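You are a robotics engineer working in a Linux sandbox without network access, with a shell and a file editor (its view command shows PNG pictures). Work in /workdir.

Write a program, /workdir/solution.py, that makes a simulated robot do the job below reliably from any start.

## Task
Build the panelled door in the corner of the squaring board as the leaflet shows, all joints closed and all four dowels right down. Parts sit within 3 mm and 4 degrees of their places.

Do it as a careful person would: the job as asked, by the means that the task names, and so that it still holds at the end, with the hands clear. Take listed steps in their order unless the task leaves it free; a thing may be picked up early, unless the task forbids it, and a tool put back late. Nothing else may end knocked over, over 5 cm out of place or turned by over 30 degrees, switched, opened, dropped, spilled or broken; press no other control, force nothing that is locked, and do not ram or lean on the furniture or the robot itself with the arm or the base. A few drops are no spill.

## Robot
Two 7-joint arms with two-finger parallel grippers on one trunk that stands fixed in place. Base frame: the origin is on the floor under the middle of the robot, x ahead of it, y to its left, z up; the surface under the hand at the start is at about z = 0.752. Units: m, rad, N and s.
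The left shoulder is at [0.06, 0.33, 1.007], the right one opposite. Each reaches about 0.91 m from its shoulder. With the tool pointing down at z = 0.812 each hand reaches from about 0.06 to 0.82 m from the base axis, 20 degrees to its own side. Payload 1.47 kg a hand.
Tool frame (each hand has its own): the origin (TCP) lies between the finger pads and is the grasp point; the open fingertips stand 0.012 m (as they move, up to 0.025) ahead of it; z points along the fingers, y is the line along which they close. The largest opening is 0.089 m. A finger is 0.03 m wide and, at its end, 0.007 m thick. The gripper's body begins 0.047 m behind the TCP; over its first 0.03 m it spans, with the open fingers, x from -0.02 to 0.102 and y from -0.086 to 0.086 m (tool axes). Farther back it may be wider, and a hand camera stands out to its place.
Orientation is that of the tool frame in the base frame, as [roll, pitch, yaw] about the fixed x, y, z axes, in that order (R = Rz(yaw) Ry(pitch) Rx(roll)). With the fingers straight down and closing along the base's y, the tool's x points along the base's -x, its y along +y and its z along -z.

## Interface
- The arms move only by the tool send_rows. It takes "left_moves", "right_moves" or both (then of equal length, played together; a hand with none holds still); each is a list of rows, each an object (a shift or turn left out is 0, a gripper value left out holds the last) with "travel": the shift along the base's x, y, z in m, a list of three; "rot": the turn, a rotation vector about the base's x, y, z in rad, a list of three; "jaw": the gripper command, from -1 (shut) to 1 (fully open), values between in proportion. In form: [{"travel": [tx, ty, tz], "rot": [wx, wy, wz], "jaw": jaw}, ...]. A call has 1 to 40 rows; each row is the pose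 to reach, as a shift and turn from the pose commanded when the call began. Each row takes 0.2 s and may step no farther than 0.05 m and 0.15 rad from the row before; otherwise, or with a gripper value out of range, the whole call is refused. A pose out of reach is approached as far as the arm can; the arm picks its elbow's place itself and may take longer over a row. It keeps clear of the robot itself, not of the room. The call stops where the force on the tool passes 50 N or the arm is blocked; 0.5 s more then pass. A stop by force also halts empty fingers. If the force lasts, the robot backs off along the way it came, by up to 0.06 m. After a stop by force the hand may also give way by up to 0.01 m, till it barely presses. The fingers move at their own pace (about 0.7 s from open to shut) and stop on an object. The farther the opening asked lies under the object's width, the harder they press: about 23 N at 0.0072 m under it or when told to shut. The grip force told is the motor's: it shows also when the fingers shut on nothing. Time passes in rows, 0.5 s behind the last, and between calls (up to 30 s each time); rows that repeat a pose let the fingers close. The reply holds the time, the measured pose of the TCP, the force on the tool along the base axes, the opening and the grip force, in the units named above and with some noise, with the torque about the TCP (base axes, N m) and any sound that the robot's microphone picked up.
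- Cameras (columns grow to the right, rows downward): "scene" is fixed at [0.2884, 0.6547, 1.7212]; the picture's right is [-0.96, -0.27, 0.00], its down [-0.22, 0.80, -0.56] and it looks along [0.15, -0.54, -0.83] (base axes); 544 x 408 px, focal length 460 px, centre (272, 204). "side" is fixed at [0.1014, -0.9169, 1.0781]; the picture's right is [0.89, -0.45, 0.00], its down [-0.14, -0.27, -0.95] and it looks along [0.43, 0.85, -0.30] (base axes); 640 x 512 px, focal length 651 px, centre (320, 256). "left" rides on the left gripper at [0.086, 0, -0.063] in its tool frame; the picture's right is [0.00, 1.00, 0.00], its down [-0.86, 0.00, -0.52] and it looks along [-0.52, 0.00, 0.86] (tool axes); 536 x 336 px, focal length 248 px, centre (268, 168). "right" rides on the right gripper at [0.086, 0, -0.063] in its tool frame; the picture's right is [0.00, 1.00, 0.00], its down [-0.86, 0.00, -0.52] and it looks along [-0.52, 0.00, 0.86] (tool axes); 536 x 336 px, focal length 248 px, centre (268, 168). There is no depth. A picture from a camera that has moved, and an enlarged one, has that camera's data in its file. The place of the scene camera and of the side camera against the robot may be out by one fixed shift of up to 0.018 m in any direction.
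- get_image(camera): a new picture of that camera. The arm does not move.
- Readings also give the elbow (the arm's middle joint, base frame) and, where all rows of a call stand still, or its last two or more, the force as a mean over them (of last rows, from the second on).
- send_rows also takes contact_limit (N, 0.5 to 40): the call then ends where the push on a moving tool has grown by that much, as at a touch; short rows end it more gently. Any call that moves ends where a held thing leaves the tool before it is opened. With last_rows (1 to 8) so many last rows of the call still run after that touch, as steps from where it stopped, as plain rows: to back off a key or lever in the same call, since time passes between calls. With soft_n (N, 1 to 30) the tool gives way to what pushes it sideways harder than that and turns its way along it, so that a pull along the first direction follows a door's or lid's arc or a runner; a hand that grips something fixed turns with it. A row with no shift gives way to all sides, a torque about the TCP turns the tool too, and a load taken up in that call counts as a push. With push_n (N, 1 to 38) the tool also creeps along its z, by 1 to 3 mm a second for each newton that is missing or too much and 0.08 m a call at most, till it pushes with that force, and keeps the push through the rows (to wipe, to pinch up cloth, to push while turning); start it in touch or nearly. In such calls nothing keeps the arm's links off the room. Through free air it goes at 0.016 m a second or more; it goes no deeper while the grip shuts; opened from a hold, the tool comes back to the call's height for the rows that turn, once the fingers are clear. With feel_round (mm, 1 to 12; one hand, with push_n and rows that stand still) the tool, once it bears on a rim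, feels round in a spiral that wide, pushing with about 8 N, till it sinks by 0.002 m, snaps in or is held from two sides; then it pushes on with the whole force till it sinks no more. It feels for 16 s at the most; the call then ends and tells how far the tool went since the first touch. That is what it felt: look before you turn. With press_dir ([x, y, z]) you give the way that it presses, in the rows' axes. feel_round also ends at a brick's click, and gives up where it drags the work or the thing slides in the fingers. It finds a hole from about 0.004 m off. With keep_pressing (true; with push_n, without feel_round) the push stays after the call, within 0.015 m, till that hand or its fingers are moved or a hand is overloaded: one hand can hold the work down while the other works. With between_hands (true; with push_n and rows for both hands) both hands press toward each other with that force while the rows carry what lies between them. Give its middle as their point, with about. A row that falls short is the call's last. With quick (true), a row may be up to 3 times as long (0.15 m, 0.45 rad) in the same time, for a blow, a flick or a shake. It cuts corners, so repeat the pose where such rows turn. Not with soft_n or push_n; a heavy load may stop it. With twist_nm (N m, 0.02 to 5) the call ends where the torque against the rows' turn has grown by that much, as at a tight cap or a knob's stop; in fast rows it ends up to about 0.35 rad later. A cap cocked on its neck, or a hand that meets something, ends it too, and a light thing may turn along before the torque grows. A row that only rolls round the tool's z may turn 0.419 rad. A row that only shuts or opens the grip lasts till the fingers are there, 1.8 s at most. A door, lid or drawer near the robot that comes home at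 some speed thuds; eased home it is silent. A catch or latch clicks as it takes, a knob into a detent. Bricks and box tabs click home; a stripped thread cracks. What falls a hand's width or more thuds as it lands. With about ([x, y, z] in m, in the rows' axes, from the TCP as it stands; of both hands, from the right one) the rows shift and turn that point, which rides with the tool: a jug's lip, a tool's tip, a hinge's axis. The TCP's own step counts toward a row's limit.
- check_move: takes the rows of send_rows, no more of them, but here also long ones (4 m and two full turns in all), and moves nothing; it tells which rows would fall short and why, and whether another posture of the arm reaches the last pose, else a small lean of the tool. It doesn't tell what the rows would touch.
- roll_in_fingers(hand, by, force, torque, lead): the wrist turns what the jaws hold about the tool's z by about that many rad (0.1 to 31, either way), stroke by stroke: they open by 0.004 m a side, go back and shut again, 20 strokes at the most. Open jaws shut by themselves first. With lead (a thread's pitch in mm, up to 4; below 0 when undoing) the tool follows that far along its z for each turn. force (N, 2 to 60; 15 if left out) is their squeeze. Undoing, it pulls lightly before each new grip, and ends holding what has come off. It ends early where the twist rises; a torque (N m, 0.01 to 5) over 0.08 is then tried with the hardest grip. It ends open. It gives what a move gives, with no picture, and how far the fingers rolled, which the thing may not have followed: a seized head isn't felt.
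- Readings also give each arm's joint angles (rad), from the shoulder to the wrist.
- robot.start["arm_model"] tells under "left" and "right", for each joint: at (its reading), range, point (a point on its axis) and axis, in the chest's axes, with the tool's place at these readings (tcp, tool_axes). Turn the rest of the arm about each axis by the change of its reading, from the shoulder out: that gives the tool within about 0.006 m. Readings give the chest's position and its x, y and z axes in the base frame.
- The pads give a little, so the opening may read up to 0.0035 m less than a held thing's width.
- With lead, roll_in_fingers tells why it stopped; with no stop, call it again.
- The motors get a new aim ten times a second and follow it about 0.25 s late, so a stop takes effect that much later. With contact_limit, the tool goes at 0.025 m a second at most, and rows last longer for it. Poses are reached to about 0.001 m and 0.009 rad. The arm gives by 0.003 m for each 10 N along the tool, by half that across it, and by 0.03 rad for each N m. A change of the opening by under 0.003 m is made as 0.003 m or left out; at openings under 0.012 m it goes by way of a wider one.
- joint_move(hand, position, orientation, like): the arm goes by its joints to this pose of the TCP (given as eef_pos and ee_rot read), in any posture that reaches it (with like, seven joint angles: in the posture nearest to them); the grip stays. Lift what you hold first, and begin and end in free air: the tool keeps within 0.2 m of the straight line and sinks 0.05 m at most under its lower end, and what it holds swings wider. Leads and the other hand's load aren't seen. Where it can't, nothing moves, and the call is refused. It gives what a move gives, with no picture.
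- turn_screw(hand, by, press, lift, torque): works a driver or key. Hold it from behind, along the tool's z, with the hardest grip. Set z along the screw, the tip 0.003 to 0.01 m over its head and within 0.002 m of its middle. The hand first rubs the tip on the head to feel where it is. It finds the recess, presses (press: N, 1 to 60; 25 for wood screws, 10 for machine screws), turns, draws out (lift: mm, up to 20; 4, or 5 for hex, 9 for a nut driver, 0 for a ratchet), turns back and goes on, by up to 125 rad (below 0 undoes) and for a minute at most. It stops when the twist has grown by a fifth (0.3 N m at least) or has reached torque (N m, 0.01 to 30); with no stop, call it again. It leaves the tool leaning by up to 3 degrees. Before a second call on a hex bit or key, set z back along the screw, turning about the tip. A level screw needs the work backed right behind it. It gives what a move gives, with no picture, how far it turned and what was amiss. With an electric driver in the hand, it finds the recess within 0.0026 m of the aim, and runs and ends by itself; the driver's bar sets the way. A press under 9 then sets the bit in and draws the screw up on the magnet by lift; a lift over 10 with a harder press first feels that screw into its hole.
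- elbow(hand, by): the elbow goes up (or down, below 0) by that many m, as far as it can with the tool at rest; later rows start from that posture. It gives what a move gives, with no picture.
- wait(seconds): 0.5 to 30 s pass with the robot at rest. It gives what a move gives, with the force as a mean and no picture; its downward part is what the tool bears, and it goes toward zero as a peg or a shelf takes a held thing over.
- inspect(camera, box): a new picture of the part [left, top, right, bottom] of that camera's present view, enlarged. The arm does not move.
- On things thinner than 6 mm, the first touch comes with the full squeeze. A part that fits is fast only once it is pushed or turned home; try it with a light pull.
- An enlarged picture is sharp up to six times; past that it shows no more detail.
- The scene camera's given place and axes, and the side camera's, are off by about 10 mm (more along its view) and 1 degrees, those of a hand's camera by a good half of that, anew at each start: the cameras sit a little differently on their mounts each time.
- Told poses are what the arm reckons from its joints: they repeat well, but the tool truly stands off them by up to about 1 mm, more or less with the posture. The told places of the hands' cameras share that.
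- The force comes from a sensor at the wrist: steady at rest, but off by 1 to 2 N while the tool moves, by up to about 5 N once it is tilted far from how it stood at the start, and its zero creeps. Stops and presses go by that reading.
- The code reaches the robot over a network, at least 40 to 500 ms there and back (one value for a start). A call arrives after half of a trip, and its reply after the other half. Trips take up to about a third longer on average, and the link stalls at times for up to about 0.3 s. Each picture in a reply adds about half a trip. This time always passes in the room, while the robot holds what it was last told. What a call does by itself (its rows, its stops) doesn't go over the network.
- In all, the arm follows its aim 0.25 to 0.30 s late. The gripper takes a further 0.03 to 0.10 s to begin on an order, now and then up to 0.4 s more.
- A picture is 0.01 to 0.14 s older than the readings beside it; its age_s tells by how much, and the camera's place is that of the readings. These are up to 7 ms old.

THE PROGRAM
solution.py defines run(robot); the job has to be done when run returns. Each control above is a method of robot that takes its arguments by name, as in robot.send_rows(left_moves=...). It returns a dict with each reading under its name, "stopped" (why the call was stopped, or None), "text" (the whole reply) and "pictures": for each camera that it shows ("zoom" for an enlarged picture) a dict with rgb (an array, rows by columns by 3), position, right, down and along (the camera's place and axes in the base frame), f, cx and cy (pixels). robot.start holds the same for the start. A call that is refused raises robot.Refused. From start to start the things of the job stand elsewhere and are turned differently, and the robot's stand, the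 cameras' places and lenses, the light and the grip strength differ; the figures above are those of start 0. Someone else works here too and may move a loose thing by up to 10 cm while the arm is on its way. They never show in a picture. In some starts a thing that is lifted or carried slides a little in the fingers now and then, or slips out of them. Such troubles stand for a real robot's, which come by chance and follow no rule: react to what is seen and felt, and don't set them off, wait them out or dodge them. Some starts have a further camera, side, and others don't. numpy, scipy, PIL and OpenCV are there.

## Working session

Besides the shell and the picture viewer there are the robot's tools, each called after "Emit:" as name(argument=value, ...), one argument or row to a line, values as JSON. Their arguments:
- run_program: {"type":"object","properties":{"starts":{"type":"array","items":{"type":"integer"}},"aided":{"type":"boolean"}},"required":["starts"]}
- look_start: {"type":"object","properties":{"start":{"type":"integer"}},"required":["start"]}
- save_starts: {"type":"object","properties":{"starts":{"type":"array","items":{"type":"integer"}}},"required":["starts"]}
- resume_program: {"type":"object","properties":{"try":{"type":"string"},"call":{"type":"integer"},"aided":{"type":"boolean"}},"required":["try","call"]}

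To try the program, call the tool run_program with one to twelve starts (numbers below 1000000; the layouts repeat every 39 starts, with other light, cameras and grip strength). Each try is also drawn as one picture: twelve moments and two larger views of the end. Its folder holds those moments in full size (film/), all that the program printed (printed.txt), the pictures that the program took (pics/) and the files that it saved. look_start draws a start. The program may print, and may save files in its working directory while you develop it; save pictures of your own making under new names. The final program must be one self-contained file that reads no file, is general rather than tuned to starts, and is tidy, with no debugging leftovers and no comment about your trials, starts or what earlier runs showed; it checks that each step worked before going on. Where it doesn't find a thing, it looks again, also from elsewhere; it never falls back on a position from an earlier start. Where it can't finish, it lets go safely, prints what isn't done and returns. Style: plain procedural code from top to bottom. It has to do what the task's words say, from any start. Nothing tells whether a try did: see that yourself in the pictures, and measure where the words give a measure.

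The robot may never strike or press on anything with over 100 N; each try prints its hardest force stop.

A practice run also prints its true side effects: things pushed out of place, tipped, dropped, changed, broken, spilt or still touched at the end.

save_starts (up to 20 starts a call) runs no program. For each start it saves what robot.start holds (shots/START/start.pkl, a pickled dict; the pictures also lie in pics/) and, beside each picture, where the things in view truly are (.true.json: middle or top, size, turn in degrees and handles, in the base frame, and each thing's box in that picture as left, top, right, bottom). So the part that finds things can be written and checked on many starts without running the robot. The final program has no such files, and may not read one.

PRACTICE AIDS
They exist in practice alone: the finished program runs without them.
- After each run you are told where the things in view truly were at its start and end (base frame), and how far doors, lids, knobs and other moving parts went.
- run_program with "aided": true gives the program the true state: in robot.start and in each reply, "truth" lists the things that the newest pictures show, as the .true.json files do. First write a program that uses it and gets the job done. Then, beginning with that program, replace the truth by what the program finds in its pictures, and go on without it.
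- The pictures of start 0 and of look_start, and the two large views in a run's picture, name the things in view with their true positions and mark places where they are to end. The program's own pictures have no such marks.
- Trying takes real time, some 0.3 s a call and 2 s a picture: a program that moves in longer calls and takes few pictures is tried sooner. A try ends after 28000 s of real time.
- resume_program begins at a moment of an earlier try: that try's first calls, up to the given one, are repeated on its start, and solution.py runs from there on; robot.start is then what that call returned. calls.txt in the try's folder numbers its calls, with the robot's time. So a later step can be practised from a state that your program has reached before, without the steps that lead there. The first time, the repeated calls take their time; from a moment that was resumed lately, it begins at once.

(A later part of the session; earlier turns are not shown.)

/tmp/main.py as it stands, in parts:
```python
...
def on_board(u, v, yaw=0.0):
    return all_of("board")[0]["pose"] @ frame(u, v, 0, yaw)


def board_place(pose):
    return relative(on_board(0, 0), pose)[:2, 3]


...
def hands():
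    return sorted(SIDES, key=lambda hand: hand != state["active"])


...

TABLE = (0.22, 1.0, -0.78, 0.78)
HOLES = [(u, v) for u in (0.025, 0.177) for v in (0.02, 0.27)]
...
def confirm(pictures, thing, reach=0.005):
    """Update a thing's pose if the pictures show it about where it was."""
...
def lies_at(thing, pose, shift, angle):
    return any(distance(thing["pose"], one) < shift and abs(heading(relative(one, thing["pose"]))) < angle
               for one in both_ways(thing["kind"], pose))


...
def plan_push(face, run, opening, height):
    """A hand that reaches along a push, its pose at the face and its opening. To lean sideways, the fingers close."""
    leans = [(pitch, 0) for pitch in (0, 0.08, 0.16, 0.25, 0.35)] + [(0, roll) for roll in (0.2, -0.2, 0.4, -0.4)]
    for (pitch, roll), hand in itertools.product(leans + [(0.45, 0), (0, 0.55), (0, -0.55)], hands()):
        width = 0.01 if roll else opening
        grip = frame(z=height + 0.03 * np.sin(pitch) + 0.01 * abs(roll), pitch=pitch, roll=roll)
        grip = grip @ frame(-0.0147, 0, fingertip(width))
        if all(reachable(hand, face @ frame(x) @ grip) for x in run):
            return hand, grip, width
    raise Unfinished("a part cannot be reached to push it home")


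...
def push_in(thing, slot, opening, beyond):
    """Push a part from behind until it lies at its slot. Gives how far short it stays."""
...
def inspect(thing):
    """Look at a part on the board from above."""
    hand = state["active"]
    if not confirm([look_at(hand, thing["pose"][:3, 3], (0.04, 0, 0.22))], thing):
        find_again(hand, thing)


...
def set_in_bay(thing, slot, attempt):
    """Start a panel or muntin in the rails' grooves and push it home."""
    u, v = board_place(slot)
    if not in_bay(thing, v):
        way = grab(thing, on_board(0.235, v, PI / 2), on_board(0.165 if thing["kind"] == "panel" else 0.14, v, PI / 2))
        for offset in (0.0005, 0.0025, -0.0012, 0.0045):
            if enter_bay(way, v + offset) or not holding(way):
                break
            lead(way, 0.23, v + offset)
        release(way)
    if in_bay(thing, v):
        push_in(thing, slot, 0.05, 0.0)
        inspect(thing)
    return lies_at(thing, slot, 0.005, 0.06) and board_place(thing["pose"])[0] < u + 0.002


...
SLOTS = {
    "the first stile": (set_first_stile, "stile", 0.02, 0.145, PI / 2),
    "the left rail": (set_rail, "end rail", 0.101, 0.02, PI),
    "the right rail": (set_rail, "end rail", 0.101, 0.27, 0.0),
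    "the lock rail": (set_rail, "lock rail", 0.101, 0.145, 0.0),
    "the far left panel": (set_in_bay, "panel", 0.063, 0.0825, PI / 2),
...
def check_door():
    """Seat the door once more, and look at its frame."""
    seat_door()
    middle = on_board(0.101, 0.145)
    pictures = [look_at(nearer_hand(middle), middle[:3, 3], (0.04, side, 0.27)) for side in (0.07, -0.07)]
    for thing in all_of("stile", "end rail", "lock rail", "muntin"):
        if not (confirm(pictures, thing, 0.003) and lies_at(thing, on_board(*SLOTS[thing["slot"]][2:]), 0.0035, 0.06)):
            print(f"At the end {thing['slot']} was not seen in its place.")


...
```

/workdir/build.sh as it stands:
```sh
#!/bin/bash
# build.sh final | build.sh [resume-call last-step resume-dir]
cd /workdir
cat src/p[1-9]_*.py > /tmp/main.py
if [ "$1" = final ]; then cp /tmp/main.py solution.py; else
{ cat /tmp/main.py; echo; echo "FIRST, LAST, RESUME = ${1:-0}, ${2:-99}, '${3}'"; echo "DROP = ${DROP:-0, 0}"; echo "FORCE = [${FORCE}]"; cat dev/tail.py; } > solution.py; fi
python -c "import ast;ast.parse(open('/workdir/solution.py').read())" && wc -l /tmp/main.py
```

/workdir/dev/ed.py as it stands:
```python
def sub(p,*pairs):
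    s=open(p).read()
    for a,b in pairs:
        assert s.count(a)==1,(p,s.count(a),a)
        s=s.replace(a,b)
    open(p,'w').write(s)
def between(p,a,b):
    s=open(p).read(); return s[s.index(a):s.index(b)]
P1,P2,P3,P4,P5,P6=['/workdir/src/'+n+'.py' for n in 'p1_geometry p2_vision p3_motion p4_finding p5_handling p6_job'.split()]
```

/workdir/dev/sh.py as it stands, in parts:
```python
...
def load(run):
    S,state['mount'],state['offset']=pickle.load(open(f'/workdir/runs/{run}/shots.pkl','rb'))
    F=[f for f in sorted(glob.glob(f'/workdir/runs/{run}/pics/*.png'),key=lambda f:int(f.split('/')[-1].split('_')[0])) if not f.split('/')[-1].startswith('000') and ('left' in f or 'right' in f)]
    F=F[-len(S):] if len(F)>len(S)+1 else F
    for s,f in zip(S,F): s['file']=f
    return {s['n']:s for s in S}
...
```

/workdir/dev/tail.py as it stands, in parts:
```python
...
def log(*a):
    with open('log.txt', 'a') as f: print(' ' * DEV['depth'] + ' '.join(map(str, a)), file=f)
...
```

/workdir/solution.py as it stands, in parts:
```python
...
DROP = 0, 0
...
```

View /workdir/runs/034_start108/film.png

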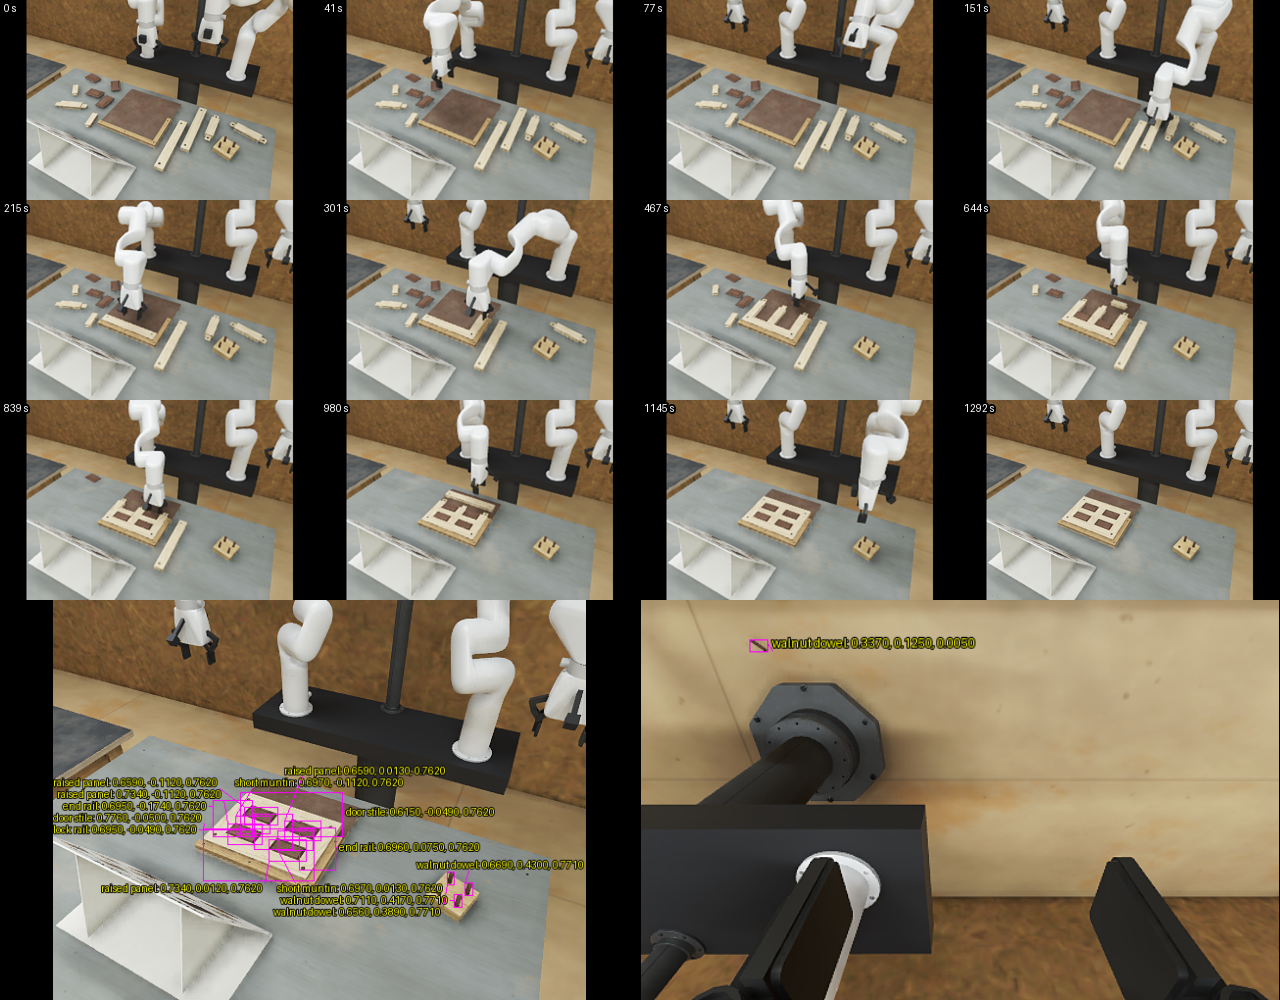

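```bash
cd /workdir && python - <<'EOF'
import glob,re
for f in sorted(glob.glob('runs/0*/log.txt')):
    L=open(f).read().split('\n'); step=None; out=[]
    for i,l in enumerate(L):
        m=re.match(r'\s*==== step (\d+)',l)
        if m: step=int(m.group(1))
        if ('left the tool' in l or '!! DROP' in l):
            nat='left the tool' in l
            if nat and any('!! DROP' in x for x in L[max(0,i-2):i+3]): continue
            if step is None or step<12:
                if nat: out.append('   s%s NAT part %s'%(step,re.sub(r' F .*row (\d+) \(.*',r' row\1',l.strip())[:70]))
                continue
            nxt=[x for x in L[i:i+160] if '<find_dowel' in x][:1]
            out.append('   s%d %s %s -> %s'%(step,'NAT' if nat else 'inj',re.sub(r' F .*?row (\d+) \(.*',r' row\1',l.strip())[:70],(nxt[0].strip()[12:50] if nxt else 'LOST')))
    if out: print(f.split('/')[1]); print('\n'.join(out))
EOF
```

```text
014_start0
   s12 NAT #565 l 2 L B(176.1 269.8 96.1 119.9) row2 -> LOST
   s12 NAT #584 l 1 L B(32.7 264.9 114.0 149.9) row1 -> LOST
014_start1
   s12 NAT #566 l 2 L B(180.4 268.2 113.2 150.0) row2 -> LOST
   s12 NAT #587 l 2 L B(29.4 17.4 113.9 150.1) row2 -> LOST
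015_start2
   s12 NAT #537 l 2 L B(32.2 265.5 113.7 149.9) row2 -> LOST
015_start3
   s12 NAT #525 l 2 L B(182.0 263.0 112.9 119.9) row2 -> LOST
   s12 NAT #562 r 1 L B(30.5 271.6 112.7 -164.7) row1 -> LOST
   s12 NAT #582 l 2 L B(177.7 19.5 114.3 150.0) row2 -> LOST
   s12 NAT #600 l 1 L B(28.5 17.2 115.7 149.8) row1 -> LOST
015_start4
   s12 NAT #519 l 2 L B(177.1 270.3 114.9 134.8) row2 -> LOST
   s12 NAT #537 l 1 L B(32.4 264.4 113.7 135.0) row1 -> LOST
   s12 NAT #573 l 1 L B(30.1 18.3 112.5 165.1) row1 -> LOST
015_start5
   s12 NAT #595 l 2 L B(25.6 20.5 113.9 149.7) row2 -> LOST
015_start6
   s12 NAT #526 r 1 L B(181.8 271.3 114.7 -164.9) row1 -> LOST
   s12 NAT #544 r 1 L B(34.2 272.6 113.0 -165.1) row1 -> LOST
   s12 NAT #564 l 2 L B(177.4 19.9 114.6 149.9) row2 -> LOST
   s12 NAT #582 l 2 L B(24.6 20.1 113.9 149.7) row2 -> LOST
015_start7
   s6 NAT part #253 r 15 L (386.1 -212.0 792.4 98.6) row6
   s12 NAT #554 l 1 L B(36.6 263.9 111.0 150.0) row1 -> LOST
   s12 NAT #594 l 1 L B(28.8 17.8 115.7 150.3) row1 -> LOST
015_start8
   s12 NAT #554 r 1 L B(29.3 271.3 114.9 -165.3) row1 -> LOST
015_start9
   s3 NAT part #159 l 23 L (417.5 476.3 798.5 18.4) row1
   s10 NAT part #426 r 19 L B(241.3 274.6 43.8 -100.1) row17
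   s12 NAT #566 l 1 L B(29.3 267.3 114.1 150.0) row1 -> LOST
   s12 NAT #603 l 2 L B(25.4 19.8 114.4 150.3) row2 -> LOST
016_start7
   s12 inj !! DROP INJECTED at row 10 of 20 B(84.6 142.6 105.3 161.0) -> LOST
017_start7
   s12 inj !! DROP INJECTED at row 9 of 20 B(70.0 114.6 105.7 163.3) -> ['shots']); log('>find_dowel', show(d[
018_start7
   s12 inj !! DROP INJECTED at row 10 of 20 B(84.6 142.3 105.9 161.0) -> B(52.9 94.4 25.0 -180.0) mid [0.6935 0
   s12 inj !! DROP INJECTED at row 4 of 19 B(-49.8 -44.9 87.3 173.1) -> (802.0 245.2 745.0 0.0) mid [0.802  0.
019_start10
   s1 NAT part #71 l 16 L (521.4 134.4 796.0 -4.9) row1
   s2 NAT part #203 l 8 L (496.5 130.6 796.0 3.5) row1
   s5 NAT part #325 r 24 L (392.7 -392.6 793.1 -63.2) row1
   s12 NAT #687 l 22 L B(178.9 267.0 96.3 120.3) row22 -> (666.7 230.5 771.0 0.0) mid [0.6667 0.
   s12 inj !! DROP INJECTED at row 3 of 14 (586.3 113.7 843.3 -16.3) -> (625.7 192.9 754.8 0.0) mid [0.6257 0.
   s12 inj !! DROP INJECTED at row 8 of 12 B(24.0 20.0 97.9 134.8) -> (692.9 86.9 745.0 0.0) mid [0.6929 0.0
019_start11
   s1 NAT part #71 l 18 L B(195.7 102.0 70.7 113.7) row14
019_start13
   s12 inj !! DROP INJECTED at row 3 of 18 B(37.4 -25.6 102.0 170.6) -> (720.6 222.8 745.0 0.0) mid [0.7206 0.
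019_start15
   s12 inj !! DROP INJECTED at row 5 of 20 (607.4 0.8 839.3 -17.1) -> (615.9 82.5 745.0 0.0) mid [0.6159 0.0
   s12 inj !! DROP INJECTED at row 12 of 20 B(16.8 189.4 92.2 -176.9) -> (654.5 249.8 771.0 0.0) mid [0.6545 0.
019_start17
   s12 NAT #638 r 2 L B(176.9 269.6 95.4 165.0) row2 -> (745.4 90.9 745.0 0.0) mid [0.7454 0.0
   s12 inj !! DROP INJECTED at row 3 of 18 B(-25.3 -14.5 83.6 -140.0) -> (745.4 90.9 745.0 0.0) mid [0.7454 0.0
   s12 NAT #735 r 2 L B(25.5 270.2 109.9 -179.8) row2 -> (725.9 271.2 771.0 0.0) mid [0.7259 0.
   s12 inj !! DROP INJECTED at row 10 of 14 B(176.5 19.5 97.4 150.0) -> (725.9 271.2 771.0 0.0) mid [0.7259 0.
   s12 inj !! DROP INJECTED at row 1 of 11 (734.0 126.3 842.8 -27.1) -> (719.0 131.8 745.0 0.0) mid [0.719  0.
019_start18
   s7 NAT part #451 r 1 L B(209.1 109.3 36.0 -105.1) row1
   s7 NAT part #472 r 1 L B(228.1 128.5 36.2 -104.7) row1
   s12 inj !! DROP INJECTED at row 13 of 21 B(42.3 161.6 106.7 154.5) -> B(51.0 85.7 45.0 180.0) mid [0.6453 0.
   s12 inj !! DROP INJECTED at row 1 of 14 (653.4 372.5 842.1 -12.5) -> (731.0 388.4 745.0 0.0) mid [0.731  0.
019_start42
   s12 inj !! DROP INJECTED at row 8 of 19 B(77.2 98.6 103.8 139.3) -> B(52.7 30.0 25.0 -179.9) mid [0.695 0.
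   s12 inj !! DROP INJECTED at row 1 of 10 (761.6 145.4 843.6 -18.1) -> (773.9 205.4 745.0 0.0) mid [0.7739 0.
   s12 NAT #779 l 13 L B(173.1 15.8 96.5 150.5) row12 -> B(103.7 -43.1 -7.0 -179.9) mid [0.6442
   s12 NAT #814 l 22 L B(111.3 144.0 90.6 -180.0) row22 -> B(18.6 59.5 25.0 -179.9) mid [ 0.729  
   s12 inj !! DROP INJECTED at row 9 of 20 B(116.6 19.1 101.6 179.1) -> B(109.9 17.9 25.0 -179.9) mid [0.6378 
   s12 inj !! DROP INJECTED at row 9 of 12 B(29.4 18.2 96.6 150.0) -> B(23.5 7.7 25.3 -179.9) mid [0.7242 0.
026_start11
   s1 NAT part #71 l 18 L B(164.8 -25.6 67.6 167.7) row6
026_start16
   s1 NAT part #90 l 15 L B(109.5 76.5 69.4 134.4) row8
026_start50
   s4 NAT part #231 r 15 L (767.3 -323.7 798.1 86.9) row1
   s10 NAT part #494 r 28 L (558.1 -422.9 789.4 -90.4) row1
026_start52
   s2 NAT part #122 l 16 L (524.4 524.2 795.5 -90.0) row1
026_start54
   s10 NAT part #483 r 26 L (500.7 -518.2 790.9 -48.3) row6
026_start55
   s3 NAT part #164 l 25 L B(190.1 -27.2 70.3 -179.3) row16
   s4 NAT part #231 r 20 L (740.9 -301.8 821.5 -11.9) row5
   s7 NAT part #363 r 1 L (707.2 -263.9 793.3 -31.6) row1
026_start58
   s14 NAT #728 l 1 L (590.0 413.8 838.5 11.7) row1 -> (590.4 413.9 771.0 0.0) mid [0.5904 0.
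027_start12
   s11 NAT part #587 r 16 L B(248.0 121.8 64.5 -124.7) row7
   s12 inj !! DROP INJECTED at row 9 of 19 B(89.8 116.2 101.4 139.5) -> B(75.1 44.2 17.5 180.0) mid [0.572  0.
027_start13
   s14 inj !! DROP INJECTED at row 0 of 12 (688.7 311.7 851.8 -7.6) -> (714.0 380.0 769.0 0.0) mid [0.714 0.3
027_start14
   s12 inj !! DROP INJECTED at row 10 of 19 (716.5 212.3 850.4 4.3) -> (722.0 276.0 765.0 0.0) mid [0.722 0.2
   s13 inj !! DROP INJECTED at row 9 of 19 B(3.8 87.7 97.5 162.8) -> (800.0 90.0 745.0 0.0) mid [0.8   0.09
027_start19
   s14 inj !! DROP INJECTED at row 0 of 13 (562.1 317.0 851.6 0.4) -> (589.9 414.8 771.0 0.0) mid [0.5899 0.
027_start45
   s12 inj !! DROP INJECTED at row 8 of 18 B(99.9 113.8 101.1 136.8) -> B(89.5 54.3 25.0 179.9) mid [ 0.556 -0
   s14 inj !! DROP INJECTED at row 3 of 11 B(117.4 -45.8 101.6 157.7) -> (540.0 78.0 745.0 0.0) mid [0.54  0.07
027_start78
   s13 inj !! DROP INJECTED at row 4 of 19 (712.2 139.0 850.2 -12.3) -> (732.0 202.0 745.0 0.0) mid [0.732 0.2
   s15 inj !! DROP INJECTED at row 8 of 13 B(25.6 19.5 103.5 150.3) -> (630.0 174.0 745.0 0.0) mid [0.63  0.1
027_start80
   s8 NAT part #412 r 28 L (543.5 -341.4 809.8 -73.5) row4
   s9 NAT part #531 r 17 L B(235.3 81.9 49.5 -90.0) row17
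   s12 inj !! DROP INJECTED at row 12 of 19 B(141.7 214.1 102.7 153.6) -> B(114.0 163.0 25.0 -179.8) mid [ 0.582
   s12 NAT #817 l 1 L B(99.1 138.0 84.2 60.2) row1 -> B(49.9 172.7 25.0 -179.8) mid [ 0.646 
   s13 inj !! DROP INJECTED at row 4 of 18 B(-15.7 -30.6 99.5 167.4) -> (710.0 242.0 745.0 0.0) mid [0.71  0.2
   s14 inj !! DROP INJECTED at row 4 of 12 (569.3 203.7 853.1 -21.4) -> (592.0 264.0 745.0 0.0) mid [0.592 0.2
   s14 NAT #965 l 12 L B(120.7 145.7 79.7 -179.9) row12 -> B(82.0 146.9 25.0 -179.8) mid [ 0.614 
   s15 inj !! DROP INJECTED at row 3 of 12 (689.2 246.1 853.4 -17.9) -> (686.0 298.0 745.0 0.0) mid [0.686 0.2
027_start81
   s5 NAT part #265 r 26 L (477.8 -331.6 792.6 -74.8) row1
   s9 NAT part #483 r 1 L (596.9 -445.2 788.9 7.0) row1
   s12 inj !! DROP INJECTED at row 5 of 19 B(42.5 10.4 98.9 148.7) -> (690.0 140.0 745.0 0.0) mid [0.69  0.1
   s13 inj !! DROP INJECTED at row 3 of 10 B(4.1 -41.7 100.9 156.1) -> (734.0 120.0 745.0 0.0) mid [0.734 0.1
   s15 inj !! DROP INJECTED at row 2 of 12 (768.0 168.8 852.6 -17.9) -> (796.0 222.0 745.0 0.0) mid [0.796 0.2
027_start83
   s12 inj !! DROP INJECTED at row 15 of 19 B(177.6 269.5 91.1 120.1) -> B(163.6 237.8 25.0 180.0) mid [ 0.484 
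   s13 inj !! DROP INJECTED at row 7 of 18 B(-34.4 75.5 100.0 166.1) -> (706.0 80.0 745.0 0.0) mid [0.706 0.08
   s14 inj !! DROP INJECTED at row 4 of 12 B(115.1 -49.6 101.9 162.9) -> (566.0 202.0 745.0 0.0) mid [0.566 0.2
027_start85
   s13 inj !! DROP INJECTED at row 11 of 19 B(-3.0 174.0 98.4 156.7) -> B(-30.6 134.5 -7.0 -179.9) mid [0.776 
027_start87
   s3 NAT part #184 l 23 L (416.3 475.2 798.0 18.0) row1
   s4 NAT part #242 r 1 L (655.0 -242.1 792.9 56.7) row1
   s6 NAT part #337 r 14 L (370.3 -193.9 792.9 87.7) row8
   s12 inj !! DROP INJECTED at row 15 of 20 B(177.5 269.9 102.4 119.8) -> B(129.5 220.6 25.0 -179.9) mid [ 0.516
   s13 inj !! DROP INJECTED at row 8 of 19 B(-26.2 66.1 101.1 162.9) -> B(-46.1 -3.6 -7.0 -179.9) mid [0.692 0
   s14 inj !! DROP INJECTED at row 10 of 13 B(177.0 19.6 90.8 150.1) -> B(255.9 -33.2 -7.0 -179.9) mid [0.39  
034_start108
   s12 NAT #612 l 20 L B(172.8 231.2 100.8 138.9) row19 -> LOST
```

```bash
cd /workdir && ls start0 start0/pics shots | head -40; python - <<'EOF'
import json,glob
f=sorted(glob.glob('shots/0/pics/*scene*.true.json')+glob.glob('shots/0/*scene*.true.json'))
print(f)
d=json.load(open(f[0]))
print(type(d), len(d))
print(json.dumps(d if isinstance(d,dict) else d[:3])[:1500])
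EOF
```

```text
shots:
0
1
10
11
12
13
14
15
16
17
18
19
2
3
4
5
6
7
8
9

start0:
pics

start0/pics:
000_left.json
000_left.png
000_right.json
000_right.png
000_scene.json
000_scene.png
000_side.json
000_side.png
['shots/0/pics/000_scene.true.json']
<class 'dict'> 2
{"time_s": 0.0, "things": [{"name": "door stile", "centre": [0.517, 0.17, 0.75], "size": [0.29, 0.04, 0.02], "yaw": 1.0, "tilt": 0, "foot_top_z": [0.74, 0.76], "box": [175, 224, 296, 269]}, {"name": "end rail", "centre": [0.525, 0.436, 0.75], "size": [0.04, 0.178, 0.02], "yaw": 53.0, "tilt": 0, "foot_top_z": [0.74, 0.76], "box": [166, 317, 220, 392]}, {"name": "short muntin", "centre": [0.468, -0.541, 0.75], "size": [0.097, 0.03, 0.02], "yaw": -173.0, "tilt": 0, "foot_top_z": [0.74, 0.76], "box": [312, 56, 334, 69]}, {"name": "raised panel", "centre": [0.521, -0.296, 0.75], "size": [0.097, 0.058, 0.02], "yaw": -111.0, "tilt": 0, "foot_top_z": [0.74, 0.76], "box": [266, 98, 300, 126]}, {"name": "raised panel", "centre": [0.404, -0.283, 0.75], "size": [0.097, 0.058, 0.02], "yaw": -108.0, "tilt": 0, "foot_top_z": [0.74, 0.76], "box": [304, 108, 338, 137]}, {"name": "door stile", "centre": [0.695, 0.246, 0.75], "size": [0.29, 0.04, 0.02], "yaw": 1.0, "tilt": 0, "foot_top_z": [0.74, 0.76], "box": [93, 233, 215, 279]}, {"name": "end rail", "centre": [0.381, 0.359, 0.75], "size": [0.04, 0.178, 0.02], "yaw": 1.0, "tilt": 0, "foot_top_z": [0.74, 0.76], "box": [251, 297, 285, 364]}, {"name": "short muntin", "centre": [0.545, -0.42, 0.75], "size": [0.097, 0.03, 0.02], "yaw": -90.0, "tilt": 0, "foot_top_z": [0.74, 0.76], "box": [278, 70, 288, 94]}, {"name": "raised panel", "centre": [0.478, -0.43, 0.75], "size": [0.097, 0.058, 0.02], "yaw": -82.0, "tilt": 0, "foot_top_z": [0.74, 0.76], "
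```

View /workdir/start0/pics/000_scene.png

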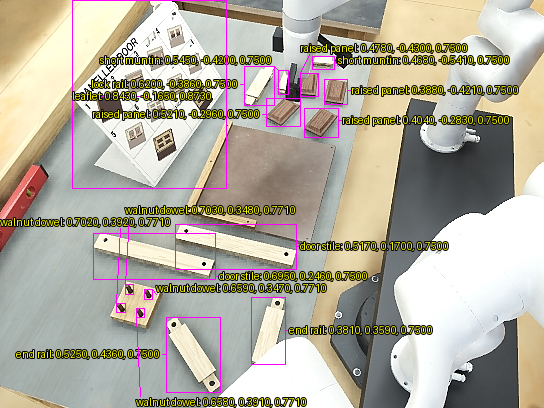

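```bash
cd /workdir && cat > /tmp/e.py <<'EOF'
exec(open('/workdir/dev/ed.py').read())
sub(P6,
('''        push_in(thing, slot, 0.05, 0.0)
        inspect(thing)
    return lies_at(thing, slot, 0.005, 0.06) and board_place(thing["pose"])[0] < u + 0.002
''','''        push_in(thing, slot, 0.05, min(0.0008 * attempt - 0.0012, 0.001))
        inspect(thing)
    return lies_at(thing, slot, 0.005, 0.06) and board_place(thing["pose"])[0] < u + 0.0025
'''),
('''        if not (confirm(pictures, thing, 0.003) and lies_at(thing, on_board(*SLOTS[thing["slot"]][2:]), 0.0035, 0.06)):
''','''        if not confirm(pictures, thing, 0.003):
            inspect(thing)
        if not lies_at(thing, on_board(*SLOTS[thing["slot"]][2:]), 0.0035, 0.06):
'''))
sub(P5,
('''    leans = [(pitch, 0) for pitch in (0, 0.08, 0.16, 0.25, 0.35)] + [(0, roll) for roll in (0.2, -0.2, 0.4, -0.4)]
    for (pitch, roll), hand in itertools.product(leans + [(0.45, 0), (0, 0.55), (0, -0.55)], hands()):
''','''    leans = [(pitch, 0) for pitch in (0, 0.08, 0.16, 0.25, 0.35, 0.45)]
    leans += [(0, side * roll) for roll in (0.2, 0.4, 0.55) for side in (1, -1)]
    for (pitch, roll), hand in itertools.product(leans, hands()):
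'''))
sub(P4,('TABLE = (0.22, 1.0, -0.78, 0.78)','TABLE = (0.19, 1.02, -0.78, 0.78)'))
EOF
python /tmp/e.py && ./build.sh final && timeout 500 python dev/reach.py | awk '{print $1,$2,$3,$4,$6,$8,$9,$10,$11,$13}' | tail -19; grep -n "TABLE\b" src/*.py | grep -v TABLE_TOP; grep -n "TABLE[,\[]" src/*.py
```

```text
1614 /tmp/main.py
0.547 0.245 r r r r r r r r
0.747 -0.105 r r r r r r r r
0.747 -0.055 r r r r r r r r
0.747 0.045 r r r r r r r r
0.747 0.145 rp0.08 r r r r r r r
0.747 0.195 l r r l r r r r
0.747 0.245 l rp0.16 r l r r r r
0.797 -0.105 r rr-0.20 r r r r r r
0.797 -0.055 r rr-0.20 r r r r r r
0.797 0.045 rp0.08 rr-0.20 r r r r r r
0.797 0.145 rp0.25 rr-0.20 r l r r r r
0.797 0.195 lp0.16 rr-0.20 r l rp0.08 l r r
0.797 0.245 lp0.08 rr-0.40 r l l l r r
0.847 -0.105 rp0.16 rr-0.40 r r r r r r
0.847 -0.055 rp0.16 rr-0.40 r rp0.08 r r r r
0.847 0.045 rp0.25 rr-0.40 r rp0.16 r r r r
0.847 0.145 rp0.45 rr-0.40 rp0.08 lp0.16 rp0.16 l r r
0.847 0.195 lp0.45 rr-0.40 rp0.25 lp0.08 rp0.25 l r r
0.847 0.245 lp0.35 rr-0.55 rp0.45 l lp0.16 l l l
src/p4_finding.py:5:TABLE = (0.19, 1.02, -0.78, 0.78)
src/p4_finding.py:214:    points = np.stack(np.meshgrid(*(np.arange(*TABLE[k:k + 2], 0.004) for k in (0, 2)), levels), axis=3)
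src/p4_finding.py:85:              for _, pose in search(pictures, "leaflet", TABLE_TOP, TABLE, boxes_of(others()), (-0.6, 0.6), 4)]
src/p4_finding.py:91:            state["things"] += detect(pictures, kind, TABLE_TOP, TABLE, others())[:count]
src/p4_finding.py:214:    points = np.stack(np.meshgrid(*(np.arange(*TABLE[k:k + 2], 0.004) for k in (0, 2)), levels), axis=3)
```

```bash
cd /workdir && ./build.sh
```

```text
1614 /tmp/main.py
```

Emit:
run_program(
  starts=[147,186,225,62,101,60,64,70],
  aided=true,
)

```text
start 147: the program ran to its end; ended at 721 s after 457 calls; force stops 0; side effects: none; picture: runs/035_start147/film.png
truly, at the start (base frame, m): door stile middle [0.762, 0.177, 0.75], turned 0.0 degrees; end rail middle [0.585, 0.314, 0.75], turned -90.0 degrees; short muntin middle [0.808, -0.25, 0.75], turned -168.0 degrees; raised panel middle [0.661, -0.278, 0.75], turned -5.0 degrees; raised panel middle [0.51, -0.313, 0.75], turned 37.0 degrees; door stile middle [0.627, 0.238, 0.75], turned 1.0 degrees; end rail middle [0.544, 0.475, 0.75], turned -15.0 degrees; short muntin middle [0.654, -0.5, 0.75], turned -141.0 degrees; raised panel middle [0.625, -0.378, 0.75], turned 92.0 degrees; raised panel middle [0.505, -0.492, 0.75], turned -103.0 degrees; lock rail middle [0.767, -0.427, 0.75], turned -160.0 degrees; walnut dowel middle [0.67, 0.43, 0.771], turned -108.0 degrees; walnut dowel middle [0.711, 0.417, 0.771], turned -108.0 degrees; walnut dowel middle [0.656, 0.388, 0.771], turned -108.0 degrees; walnut dowel middle [0.698, 0.375, 0.771], turned -108.0 degrees; peg holder middle [0.684, 0.403, 0.752], turned -108.0 degrees
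truly, at the end (base frame, m): door stile middle [0.762, 0.177, 0.75], turned 0.0 degrees; end rail middle [0.696, 0.075, 0.762], turned -90.0 degrees; short muntin middle [0.694, 0.012, 0.762], turned -90.0 degrees; raised panel middle [0.732, -0.114, 0.762], turned 91.0 degrees; raised panel middle [0.733, 0.013, 0.762], turned 90.0 degrees; door stile middle [0.776, -0.051, 0.762], turned -90.0 degrees; end rail middle [0.695, -0.178, 0.762], turned 92.0 degrees; short muntin middle [0.693, -0.114, 0.762], turned -90.0 degrees; raised panel middle [0.656, 0.012, 0.762], turned -90.0 degrees; raised panel middle [0.56, -0.113, 0.762], turned 89.0 degrees; lock rail middle [0.695, -0.051, 0.762], turned -90.0 degrees; walnut dowel middle [0.67, 0.43, 0.771], turned -108.0 degrees; walnut dowel middle [0.711, 0.417, 0.771], turned -108.0 degrees; walnut dowel middle [0.656, 0.388, 0.771], turned -108.0 degrees; walnut dowel middle [0.698, 0.375, 0.771], turned -108.0 degrees
Stopped: the panel could not be gripped on the board. Not done: the near right panel, the second stile, the near right dowel, the far right dowel, the near left dowel, the far left dowel.

start 186: the program ran to its end; ended at 1275 s after 827 calls; force stops 0; side effects: none; picture: runs/035_start186/film.png
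truly, at the start (base frame, m): door stile middle [0.762, 0.177, 0.75], turned 0.0 degrees; end rail middle [0.585, 0.314, 0.75], turned -90.0 degrees; short muntin middle [0.808, -0.25, 0.75], turned -168.0 degrees; raised panel middle [0.661, -0.278, 0.75], turned -5.0 degrees; raised panel middle [0.51, -0.313, 0.75], turned 37.0 degrees; door stile middle [0.627, 0.238, 0.75], turned 1.0 degrees; end rail middle [0.544, 0.475, 0.75], turned -15.0 degrees; short muntin middle [0.654, -0.5, 0.75], turned -141.0 degrees; raised panel middle [0.625, -0.378, 0.75], turned 92.0 degrees; raised panel middle [0.505, -0.492, 0.75], turned -103.0 degrees; lock rail middle [0.767, -0.427, 0.75], turned -160.0 degrees; walnut dowel middle [0.67, 0.43, 0.771], turned -108.0 degrees; walnut dowel middle [0.711, 0.417, 0.771], turned -108.0 degrees; walnut dowel middle [0.656, 0.388, 0.771], turned -108.0 degrees; walnut dowel middle [0.698, 0.375, 0.771], turned -108.0 degrees; peg holder middle [0.684, 0.403, 0.752], turned -108.0 degrees
truly, at the end (base frame, m): door stile middle [0.615, -0.05, 0.762], turned 90.0 degrees; end rail middle [0.695, 0.075, 0.762], turned -90.0 degrees; short muntin middle [0.695, 0.013, 0.762], turned -90.0 degrees; raised panel middle [0.733, -0.113, 0.762], turned 90.0 degrees; raised panel middle [0.733, 0.012, 0.762], turned 90.0 degrees; door stile middle [0.776, -0.05, 0.762], turned -90.0 degrees; end rail middle [0.695, -0.174, 0.762], turned 90.0 degrees; short muntin middle [0.695, -0.112, 0.762], turned -90.0 degrees; raised panel middle [0.657, 0.012, 0.762], turned -90.0 degrees; raised panel middle [0.657, -0.112, 0.762], turned 90.0 degrees; lock rail middle [0.695, -0.05, 0.762], turned -90.0 degrees; walnut dowel middle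 [0.771, 0.075, 0.777], turned -153.0 degrees; walnut dowel middle [0.619, 0.075, 0.777], turned -153.0 degrees; walnut dowel middle [0.771, -0.175, 0.777], turned -153.0 degrees; walnut dowel middle [0.619, -0.175, 0.777], turned -180.0 degrees; peg holder middle [0.683, 0.403, 0.752], turned -107.0 degrees

start 225: the program ran to its end; ended at 1118 s after 757 calls; force stops 0; side effects: none; picture: runs/035_start225/film.png
truly, at the start (base frame, m): door stile middle [0.762, 0.177, 0.75], turned 0.0 degrees; end rail middle [0.585, 0.314, 0.75], turned -90.0 degrees; short muntin middle [0.808, -0.25, 0.75], turned -168.0 degrees; raised panel middle [0.661, -0.278, 0.75], turned -5.0 degrees; raised panel middle [0.51, -0.313, 0.75], turned 37.0 degrees; door stile middle [0.627, 0.238, 0.75], turned 1.0 degrees; end rail middle [0.544, 0.475, 0.75], turned -15.0 degrees; short muntin middle [0.654, -0.5, 0.75], turned -141.0 degrees; raised panel middle [0.625, -0.378, 0.75], turned 92.0 degrees; raised panel middle [0.505, -0.492, 0.75], turned -103.0 degrees; lock rail middle [0.767, -0.427, 0.75], turned -160.0 degrees; walnut dowel middle [0.67, 0.43, 0.771], turned -108.0 degrees; walnut dowel middle [0.711, 0.417, 0.771], turned -108.0 degrees; walnut dowel middle [0.656, 0.388, 0.771], turned -108.0 degrees; walnut dowel middle [0.698, 0.375, 0.771], turned -108.0 degrees
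truly, at the end (base frame, m): door stile middle [0.615, -0.049, 0.762], turned 90.0 degrees; end rail middle [0.696, 0.075, 0.762], turned -90.0 degrees; short muntin middle [0.695, 0.013, 0.762], turned -90.0 degrees; raised panel middle [0.734, -0.112, 0.762], turned 90.0 degrees; raised panel middle [0.733, 0.012, 0.762], turned 90.0 degrees; door stile middle [0.776, -0.05, 0.762], turned -90.0 degrees; end rail middle [0.695, -0.174, 0.762], turned 90.0 degrees; short muntin middle [0.696, -0.112, 0.762], turned -90.0 degrees; raised panel middle [0.657, 0.013, 0.762], turned -90.0 degrees; raised panel middle [0.657, -0.112, 0.762], turned 90.0 degrees; lock rail middle [0.695, -0.05, 0.762], turned -90.0 degrees; walnut dowel middle [0.771, 0.075, 0.777], turned -153.0 degrees; walnut dowel middle [0.619, 0.075, 0.777], turned -150.0 degrees; walnut dowel middle [0.771, -0.175, 0.777], turned 152.0 degrees; walnut dowel middle [0.619, -0.175, 0.777], turned -177.0 degrees

start 62: the program ran to its end; ended at 1073 s after 703 calls; force stops 0; side effects: none; picture: runs/035_start62/film.png
truly, at the start (base frame, m): door stile middle [0.682, 0.353, 0.75], turned 59.0 degrees; end rail middle [0.388, 0.186, 0.75], turned 85.0 degrees; short muntin middle [0.604, -0.234, 0.75], turned 80.0 degrees; raised panel middle [0.369, -0.287, 0.75], turned -66.0 degrees; raised panel middle [0.254, -0.31, 0.75], turned -98.0 degrees; door stile middle [0.389, 0.26, 0.75], turned 4.0 degrees; end rail middle [0.426, 0.489, 0.75], turned 104.0 degrees; short muntin middle [0.561, -0.393, 0.75], turned 30.0 degrees; raised panel middle [0.383, -0.419, 0.75], turned -93.0 degrees; raised panel middle [0.282, -0.514, 0.75], turned 130.0 degrees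; lock rail middle [0.462, -0.318, 0.75], turned -6.0 degrees; walnut dowel middle [0.416, 0.386, 0.771], turned -91.0 degrees; walnut dowel middle [0.46, 0.385, 0.771], turned -91.0 degrees; walnut dowel middle [0.415, 0.342, 0.771], turned -91.0 degrees; walnut dowel middle [0.459, 0.341, 0.771], turned -91.0 degrees; peg holder middle [0.437, 0.364, 0.752], turned -91.0 degrees
truly, at the end (base frame, m): door stile middle [0.365, -0.05, 0.762], turned 90.0 degrees; end rail middle [0.445, 0.075, 0.762], turned -90.0 degrees; short muntin middle [0.445, 0.013, 0.762], turned 90.0 degrees; raised panel middle [0.483, 0.013, 0.762], turned 90.0 degrees; raised panel middle [0.483, -0.112, 0.762], turned -90.0 degrees; door stile middle [0.526, -0.05, 0.762], turned -90.0 degrees; end rail middle [0.445, -0.174, 0.762], turned 90.0 degrees; short muntin middle [0.444, -0.112, 0.762], turned 90.0 degrees; raised panel middle [0.407, 0.013, 0.762], turned 90.0 degrees; raised panel middle [0.407, -0.112, 0.762], turned -90.0 degrees; lock rail middle [0.445, -0.049, 0.762], turned -90.0 degrees; walnut dowel middle [0.37, 0.076, 0.777], turned -118.0 degrees; walnut dowel middle [0.521, 0.075, 0.777], turned -120.0 degrees; walnut dowel middle [0.369, -0.174, 0.777], turned -153.0 degrees; walnut dowel middle [0.521, -0.175, 0.777], turned -153.0 degrees; peg holder middle [0.436, 0.364, 0.752], turned -91.0 degrees

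start 101: the program ran to its end; ended at 1093 s after 726 calls; force stops 0; side effects: none; picture: runs/035_start101/film.png
truly, at the start (base frame, m): door stile middle [0.682, 0.353, 0.75], turned 59.0 degrees; end rail middle [0.388, 0.186, 0.75], turned 85.0 degrees; short muntin middle [0.604, -0.234, 0.75], turned 80.0 degrees; raised panel middle [0.369, -0.287, 0.75], turned -66.0 degrees; raised panel middle [0.254, -0.31, 0.75], turned -98.0 degrees; door stile middle [0.389, 0.26, 0.75], turned 4.0 degrees; end rail middle [0.426, 0.489, 0.75], turned 104.0 degrees; short muntin middle [0.561, -0.393, 0.75], turned 30.0 degrees; raised panel middle [0.383, -0.419, 0.75], turned -93.0 degrees; raised panel middle [0.282, -0.514, 0.75], turned 130.0 degrees; lock rail middle [0.461, -0.318, 0.75], turned -6.0 degrees; walnut dowel middle [0.416, 0.386, 0.771], turned -91.0 degrees; walnut dowel middle [0.46, 0.385, 0.771], turned -91.0 degrees; walnut dowel middle [0.415, 0.342, 0.771], turned -91.0 degrees; walnut dowel middle [0.459, 0.341, 0.771], turned -91.0 degrees; peg holder middle [0.437, 0.364, 0.752], turned -91.0 degrees
truly, at the end (base frame, m): door stile middle [0.365, -0.05, 0.762], turned 90.0 degrees; end rail middle [0.446, 0.075, 0.762], turned -90.0 degrees; short muntin middle [0.445, 0.013, 0.762], turned 90.0 degrees; raised panel middle [0.482, 0.013, 0.762], turned 90.0 degrees; raised panel middle [0.482, -0.112, 0.762], turned -90.0 degrees; door stile middle [0.526, -0.05, 0.762], turned -90.0 degrees; end rail middle [0.445, -0.174, 0.762], turned 90.0 degrees; short muntin middle [0.444, -0.112, 0.762], turned 90.0 degrees; raised panel middle [0.407, 0.013, 0.762], turned 90.0 degrees; raised panel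 middle [0.407, -0.112, 0.762], turned -90.0 degrees; lock rail middle [0.445, -0.05, 0.762], turned -90.0 degrees; walnut dowel middle [0.37, 0.075, 0.777], turned -117.0 degrees; walnut dowel middle [0.521, 0.075, 0.777], turned -120.0 degrees; walnut dowel middle [0.369, -0.175, 0.777], turned -151.0 degrees; walnut dowel middle [0.521, -0.175, 0.777], turned -150.0 degrees; peg holder middle [0.436, 0.364, 0.752], turned -91.0 degrees

start 60: the program ran to its end; ended at 1326 s after 718 calls; force stops 0; side effects: none; picture: runs/035_start60/film.png
truly, at the start (base frame, m): door stile middle [0.61, 0.18, 0.75], turned 3.0 degrees; end rail middle [0.513, 0.358, 0.75], turned -75.0 degrees; short muntin middle [0.64, -0.287, 0.75], turned -89.0 degrees; raised panel middle [0.573, -0.277, 0.75], turned -83.0 degrees; raised panel middle [0.464, -0.314, 0.75], turned -78.0 degrees; door stile middle [0.792, 0.431, 0.75], turned 90.0 degrees; end rail middle [0.537, 0.461, 0.75], turned 88.0 degrees; short muntin middle [0.895, -0.353, 0.75], turned -8.0 degrees; raised panel middle [0.605, -0.46, 0.75], turned 62.0 degrees; raised panel middle [0.499, -0.434, 0.75], turned 96.0 degrees; lock rail middle [0.696, -0.331, 0.75], turned 0.0 degrees; walnut dowel middle [0.678, 0.404, 0.771], turned -83.0 degrees; walnut dowel middle [0.722, 0.409, 0.771], turned -83.0 degrees; walnut dowel middle [0.683, 0.36, 0.771], turned -83.0 degrees; walnut dowel middle [0.727, 0.365, 0.771], turned -83.0 degrees
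truly, at the end (base frame, m): door stile middle [0.726, -0.05, 0.762], turned -90.0 degrees; end rail middle [0.646, 0.075, 0.762], turned -90.0 degrees; short muntin middle [0.646, 0.013, 0.762], turned -90.0 degrees; raised panel middle [0.608, 0.012, 0.762], turned 90.0 degrees; raised panel middle [0.683, 0.012, 0.762], turned 90.0 degrees; door stile middle [0.565, -0.049, 0.762], turned 90.0 degrees; end rail middle [0.645, -0.174, 0.762], turned 90.0 degrees; short muntin middle [0.646, -0.112, 0.762], turned 90.0 degrees; raised panel middle [0.608, -0.112, 0.762], turned 90.0 degrees; raised panel middle [0.684, -0.113, 0.762], turned -90.0 degrees; lock rail middle [0.645, -0.049, 0.762], turned 90.0 degrees; walnut dowel middle [0.721, 0.075, 0.777], turned -120.0 degrees; walnut dowel middle [0.721, -0.175, 0.777], turned 150.0 degrees; walnut dowel middle [0.569, -0.174, 0.777], turned -111.0 degrees; walnut dowel middle [0.569, 0.075, 0.777], turned -119.0 degrees

start 64: the program ran to its end; ended at 1235 s after 709 calls; force stops 0; side effects: none; picture: runs/035_start64/film.png
truly, at the start (base frame, m): door stile middle [0.568, 0.265, 0.75], turned -4.0 degrees; end rail middle [0.513, 0.41, 0.75], turned -95.0 degrees; short muntin middle [0.75, -0.289, 0.75], turned 130.0 degrees; raised panel middle [0.573, -0.188, 0.75], turned -4.0 degrees; raised panel middle [0.475, -0.2, 0.75], turned -90.0 degrees; door stile middle [0.577, 0.346, 0.75], turned 0.0 degrees; end rail middle [0.679, 0.556, 0.75], turned -103.0 degrees; short muntin middle [0.675, -0.443, 0.75], turned -152.0 degrees; raised panel middle [0.624, -0.287, 0.75], turned 167.0 degrees; raised panel middle [0.515, -0.348, 0.75], turned -92.0 degrees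; lock rail middle [0.736, -0.156, 0.75], turned 85.0 degrees; walnut dowel middle [0.761, 0.401, 0.771], turned -91.0 degrees; walnut dowel middle [0.805, 0.401, 0.771], turned -91.0 degrees; walnut dowel middle [0.761, 0.357, 0.771], turned -91.0 degrees; walnut dowel middle [0.805, 0.357, 0.771], turned -91.0 degrees; peg holder middle [0.783, 0.379, 0.752], turned -91.0 degrees
truly, at the end (base frame, m): door stile middle [0.726, 0.05, 0.762], turned -90.0 degrees; end rail middle [0.646, 0.175, 0.762], turned -90.0 degrees; short muntin middle [0.645, 0.113, 0.762], turned -90.0 degrees; raised panel middle [0.683, 0.112, 0.762], turned 90.0 degrees; raised panel middle [0.683, -0.013, 0.762], turned -90.0 degrees; door stile middle [0.565, 0.05, 0.762], turned 90.0 degrees; end rail middle [0.645, -0.074, 0.762], turned 90.0 degrees; short muntin middle [0.645, -0.012, 0.762], turned -90.0 degrees; raised panel middle [0.607, 0.113, 0.762], turned -90.0 degrees; raised panel middle [0.607, -0.012, 0.762], turned -90.0 degrees; lock rail middle [0.646, 0.051, 0.762], turned 90.0 degrees; walnut dowel middle [0.57, 0.176, 0.777], turned -121.0 degrees; walnut dowel middle [0.721, 0.175, 0.777], turned -90.0 degrees; walnut dowel middle [0.569, -0.074, 0.777], turned -120.0 degrees; walnut dowel middle [0.721, -0.075, 0.777], turned -120.0 degrees

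start 70: the program ran to its end; ended at 1186 s after 728 calls; force stops 0; side effects: none; picture: runs/035_start70/film.png
truly, at the start (base frame, m): door stile middle [0.541, 0.218, 0.75], turned 4.0 degrees; end rail middle [0.427, 0.519, 0.75], turned 23.0 degrees; short muntin middle [0.731, -0.262, 0.75], turned -20.0 degrees; raised panel middle [0.503, -0.239, 0.75], turned -84.0 degrees; raised panel middle [0.41, -0.253, 0.75], turned -98.0 degrees; door stile middle [0.563, 0.306, 0.75], turned 2.0 degrees; end rail middle [0.533, 0.472, 0.75], turned 10.0 degrees; short muntin middle [0.6, -0.373, 0.75], turned -93.0 degrees; raised panel middle [0.519, -0.395, 0.75], turned -101.0 degrees; raised panel middle [0.403, -0.43, 0.75], turned -64.0 degrees; lock rail middle [0.692, -0.448, 0.75], turned 161.0 degrees; walnut dowel middle [0.651, 0.427, 0.771], turned -90.0 degrees; walnut dowel middle [0.695, 0.428, 0.771], turned -90.0 degrees; walnut dowel middle [0.652, 0.383, 0.771], turned -90.0 degrees; walnut dowel middle [0.696, 0.384, 0.771], turned -90.0 degrees; peg holder middle [0.674, 0.405, 0.752], turned -90.0 degrees
truly, at the end (base frame, m): door stile middle [0.676, 0.0, 0.762], turned -90.0 degrees; end rail middle [0.595, -0.124, 0.762], turned 90.0 degrees; short muntin middle [0.596, 0.063, 0.762], turned 90.0 degrees; raised panel middle [0.634, 0.062, 0.762], turned -90.0 degrees; raised panel middle [0.634, -0.062, 0.762], turned -90.0 degrees; door stile middle [0.515, 0.001, 0.762], turned 90.0 degrees; end rail middle [0.595, 0.125, 0.762], turned -90.0 degrees; short muntin middle [0.596, -0.062, 0.762], turned 90.0 degrees; raised panel middle [0.558, 0.062, 0.762], turned -90.0 degrees; raised panel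 middle [0.557, -0.062, 0.762], turned 90.0 degrees; lock rail middle [0.595, 0.001, 0.762], turned 90.0 degrees; walnut dowel middle [0.519, 0.125, 0.777], turned -120.0 degrees; walnut dowel middle [0.671, 0.125, 0.777], turned -118.0 degrees; walnut dowel middle [0.519, -0.125, 0.777], turned -117.0 degrees; walnut dowel middle [0.671, -0.125, 0.777], turned -117.0 degrees; peg holder middle [0.672, 0.405, 0.752], turned -90.0 degrees
```

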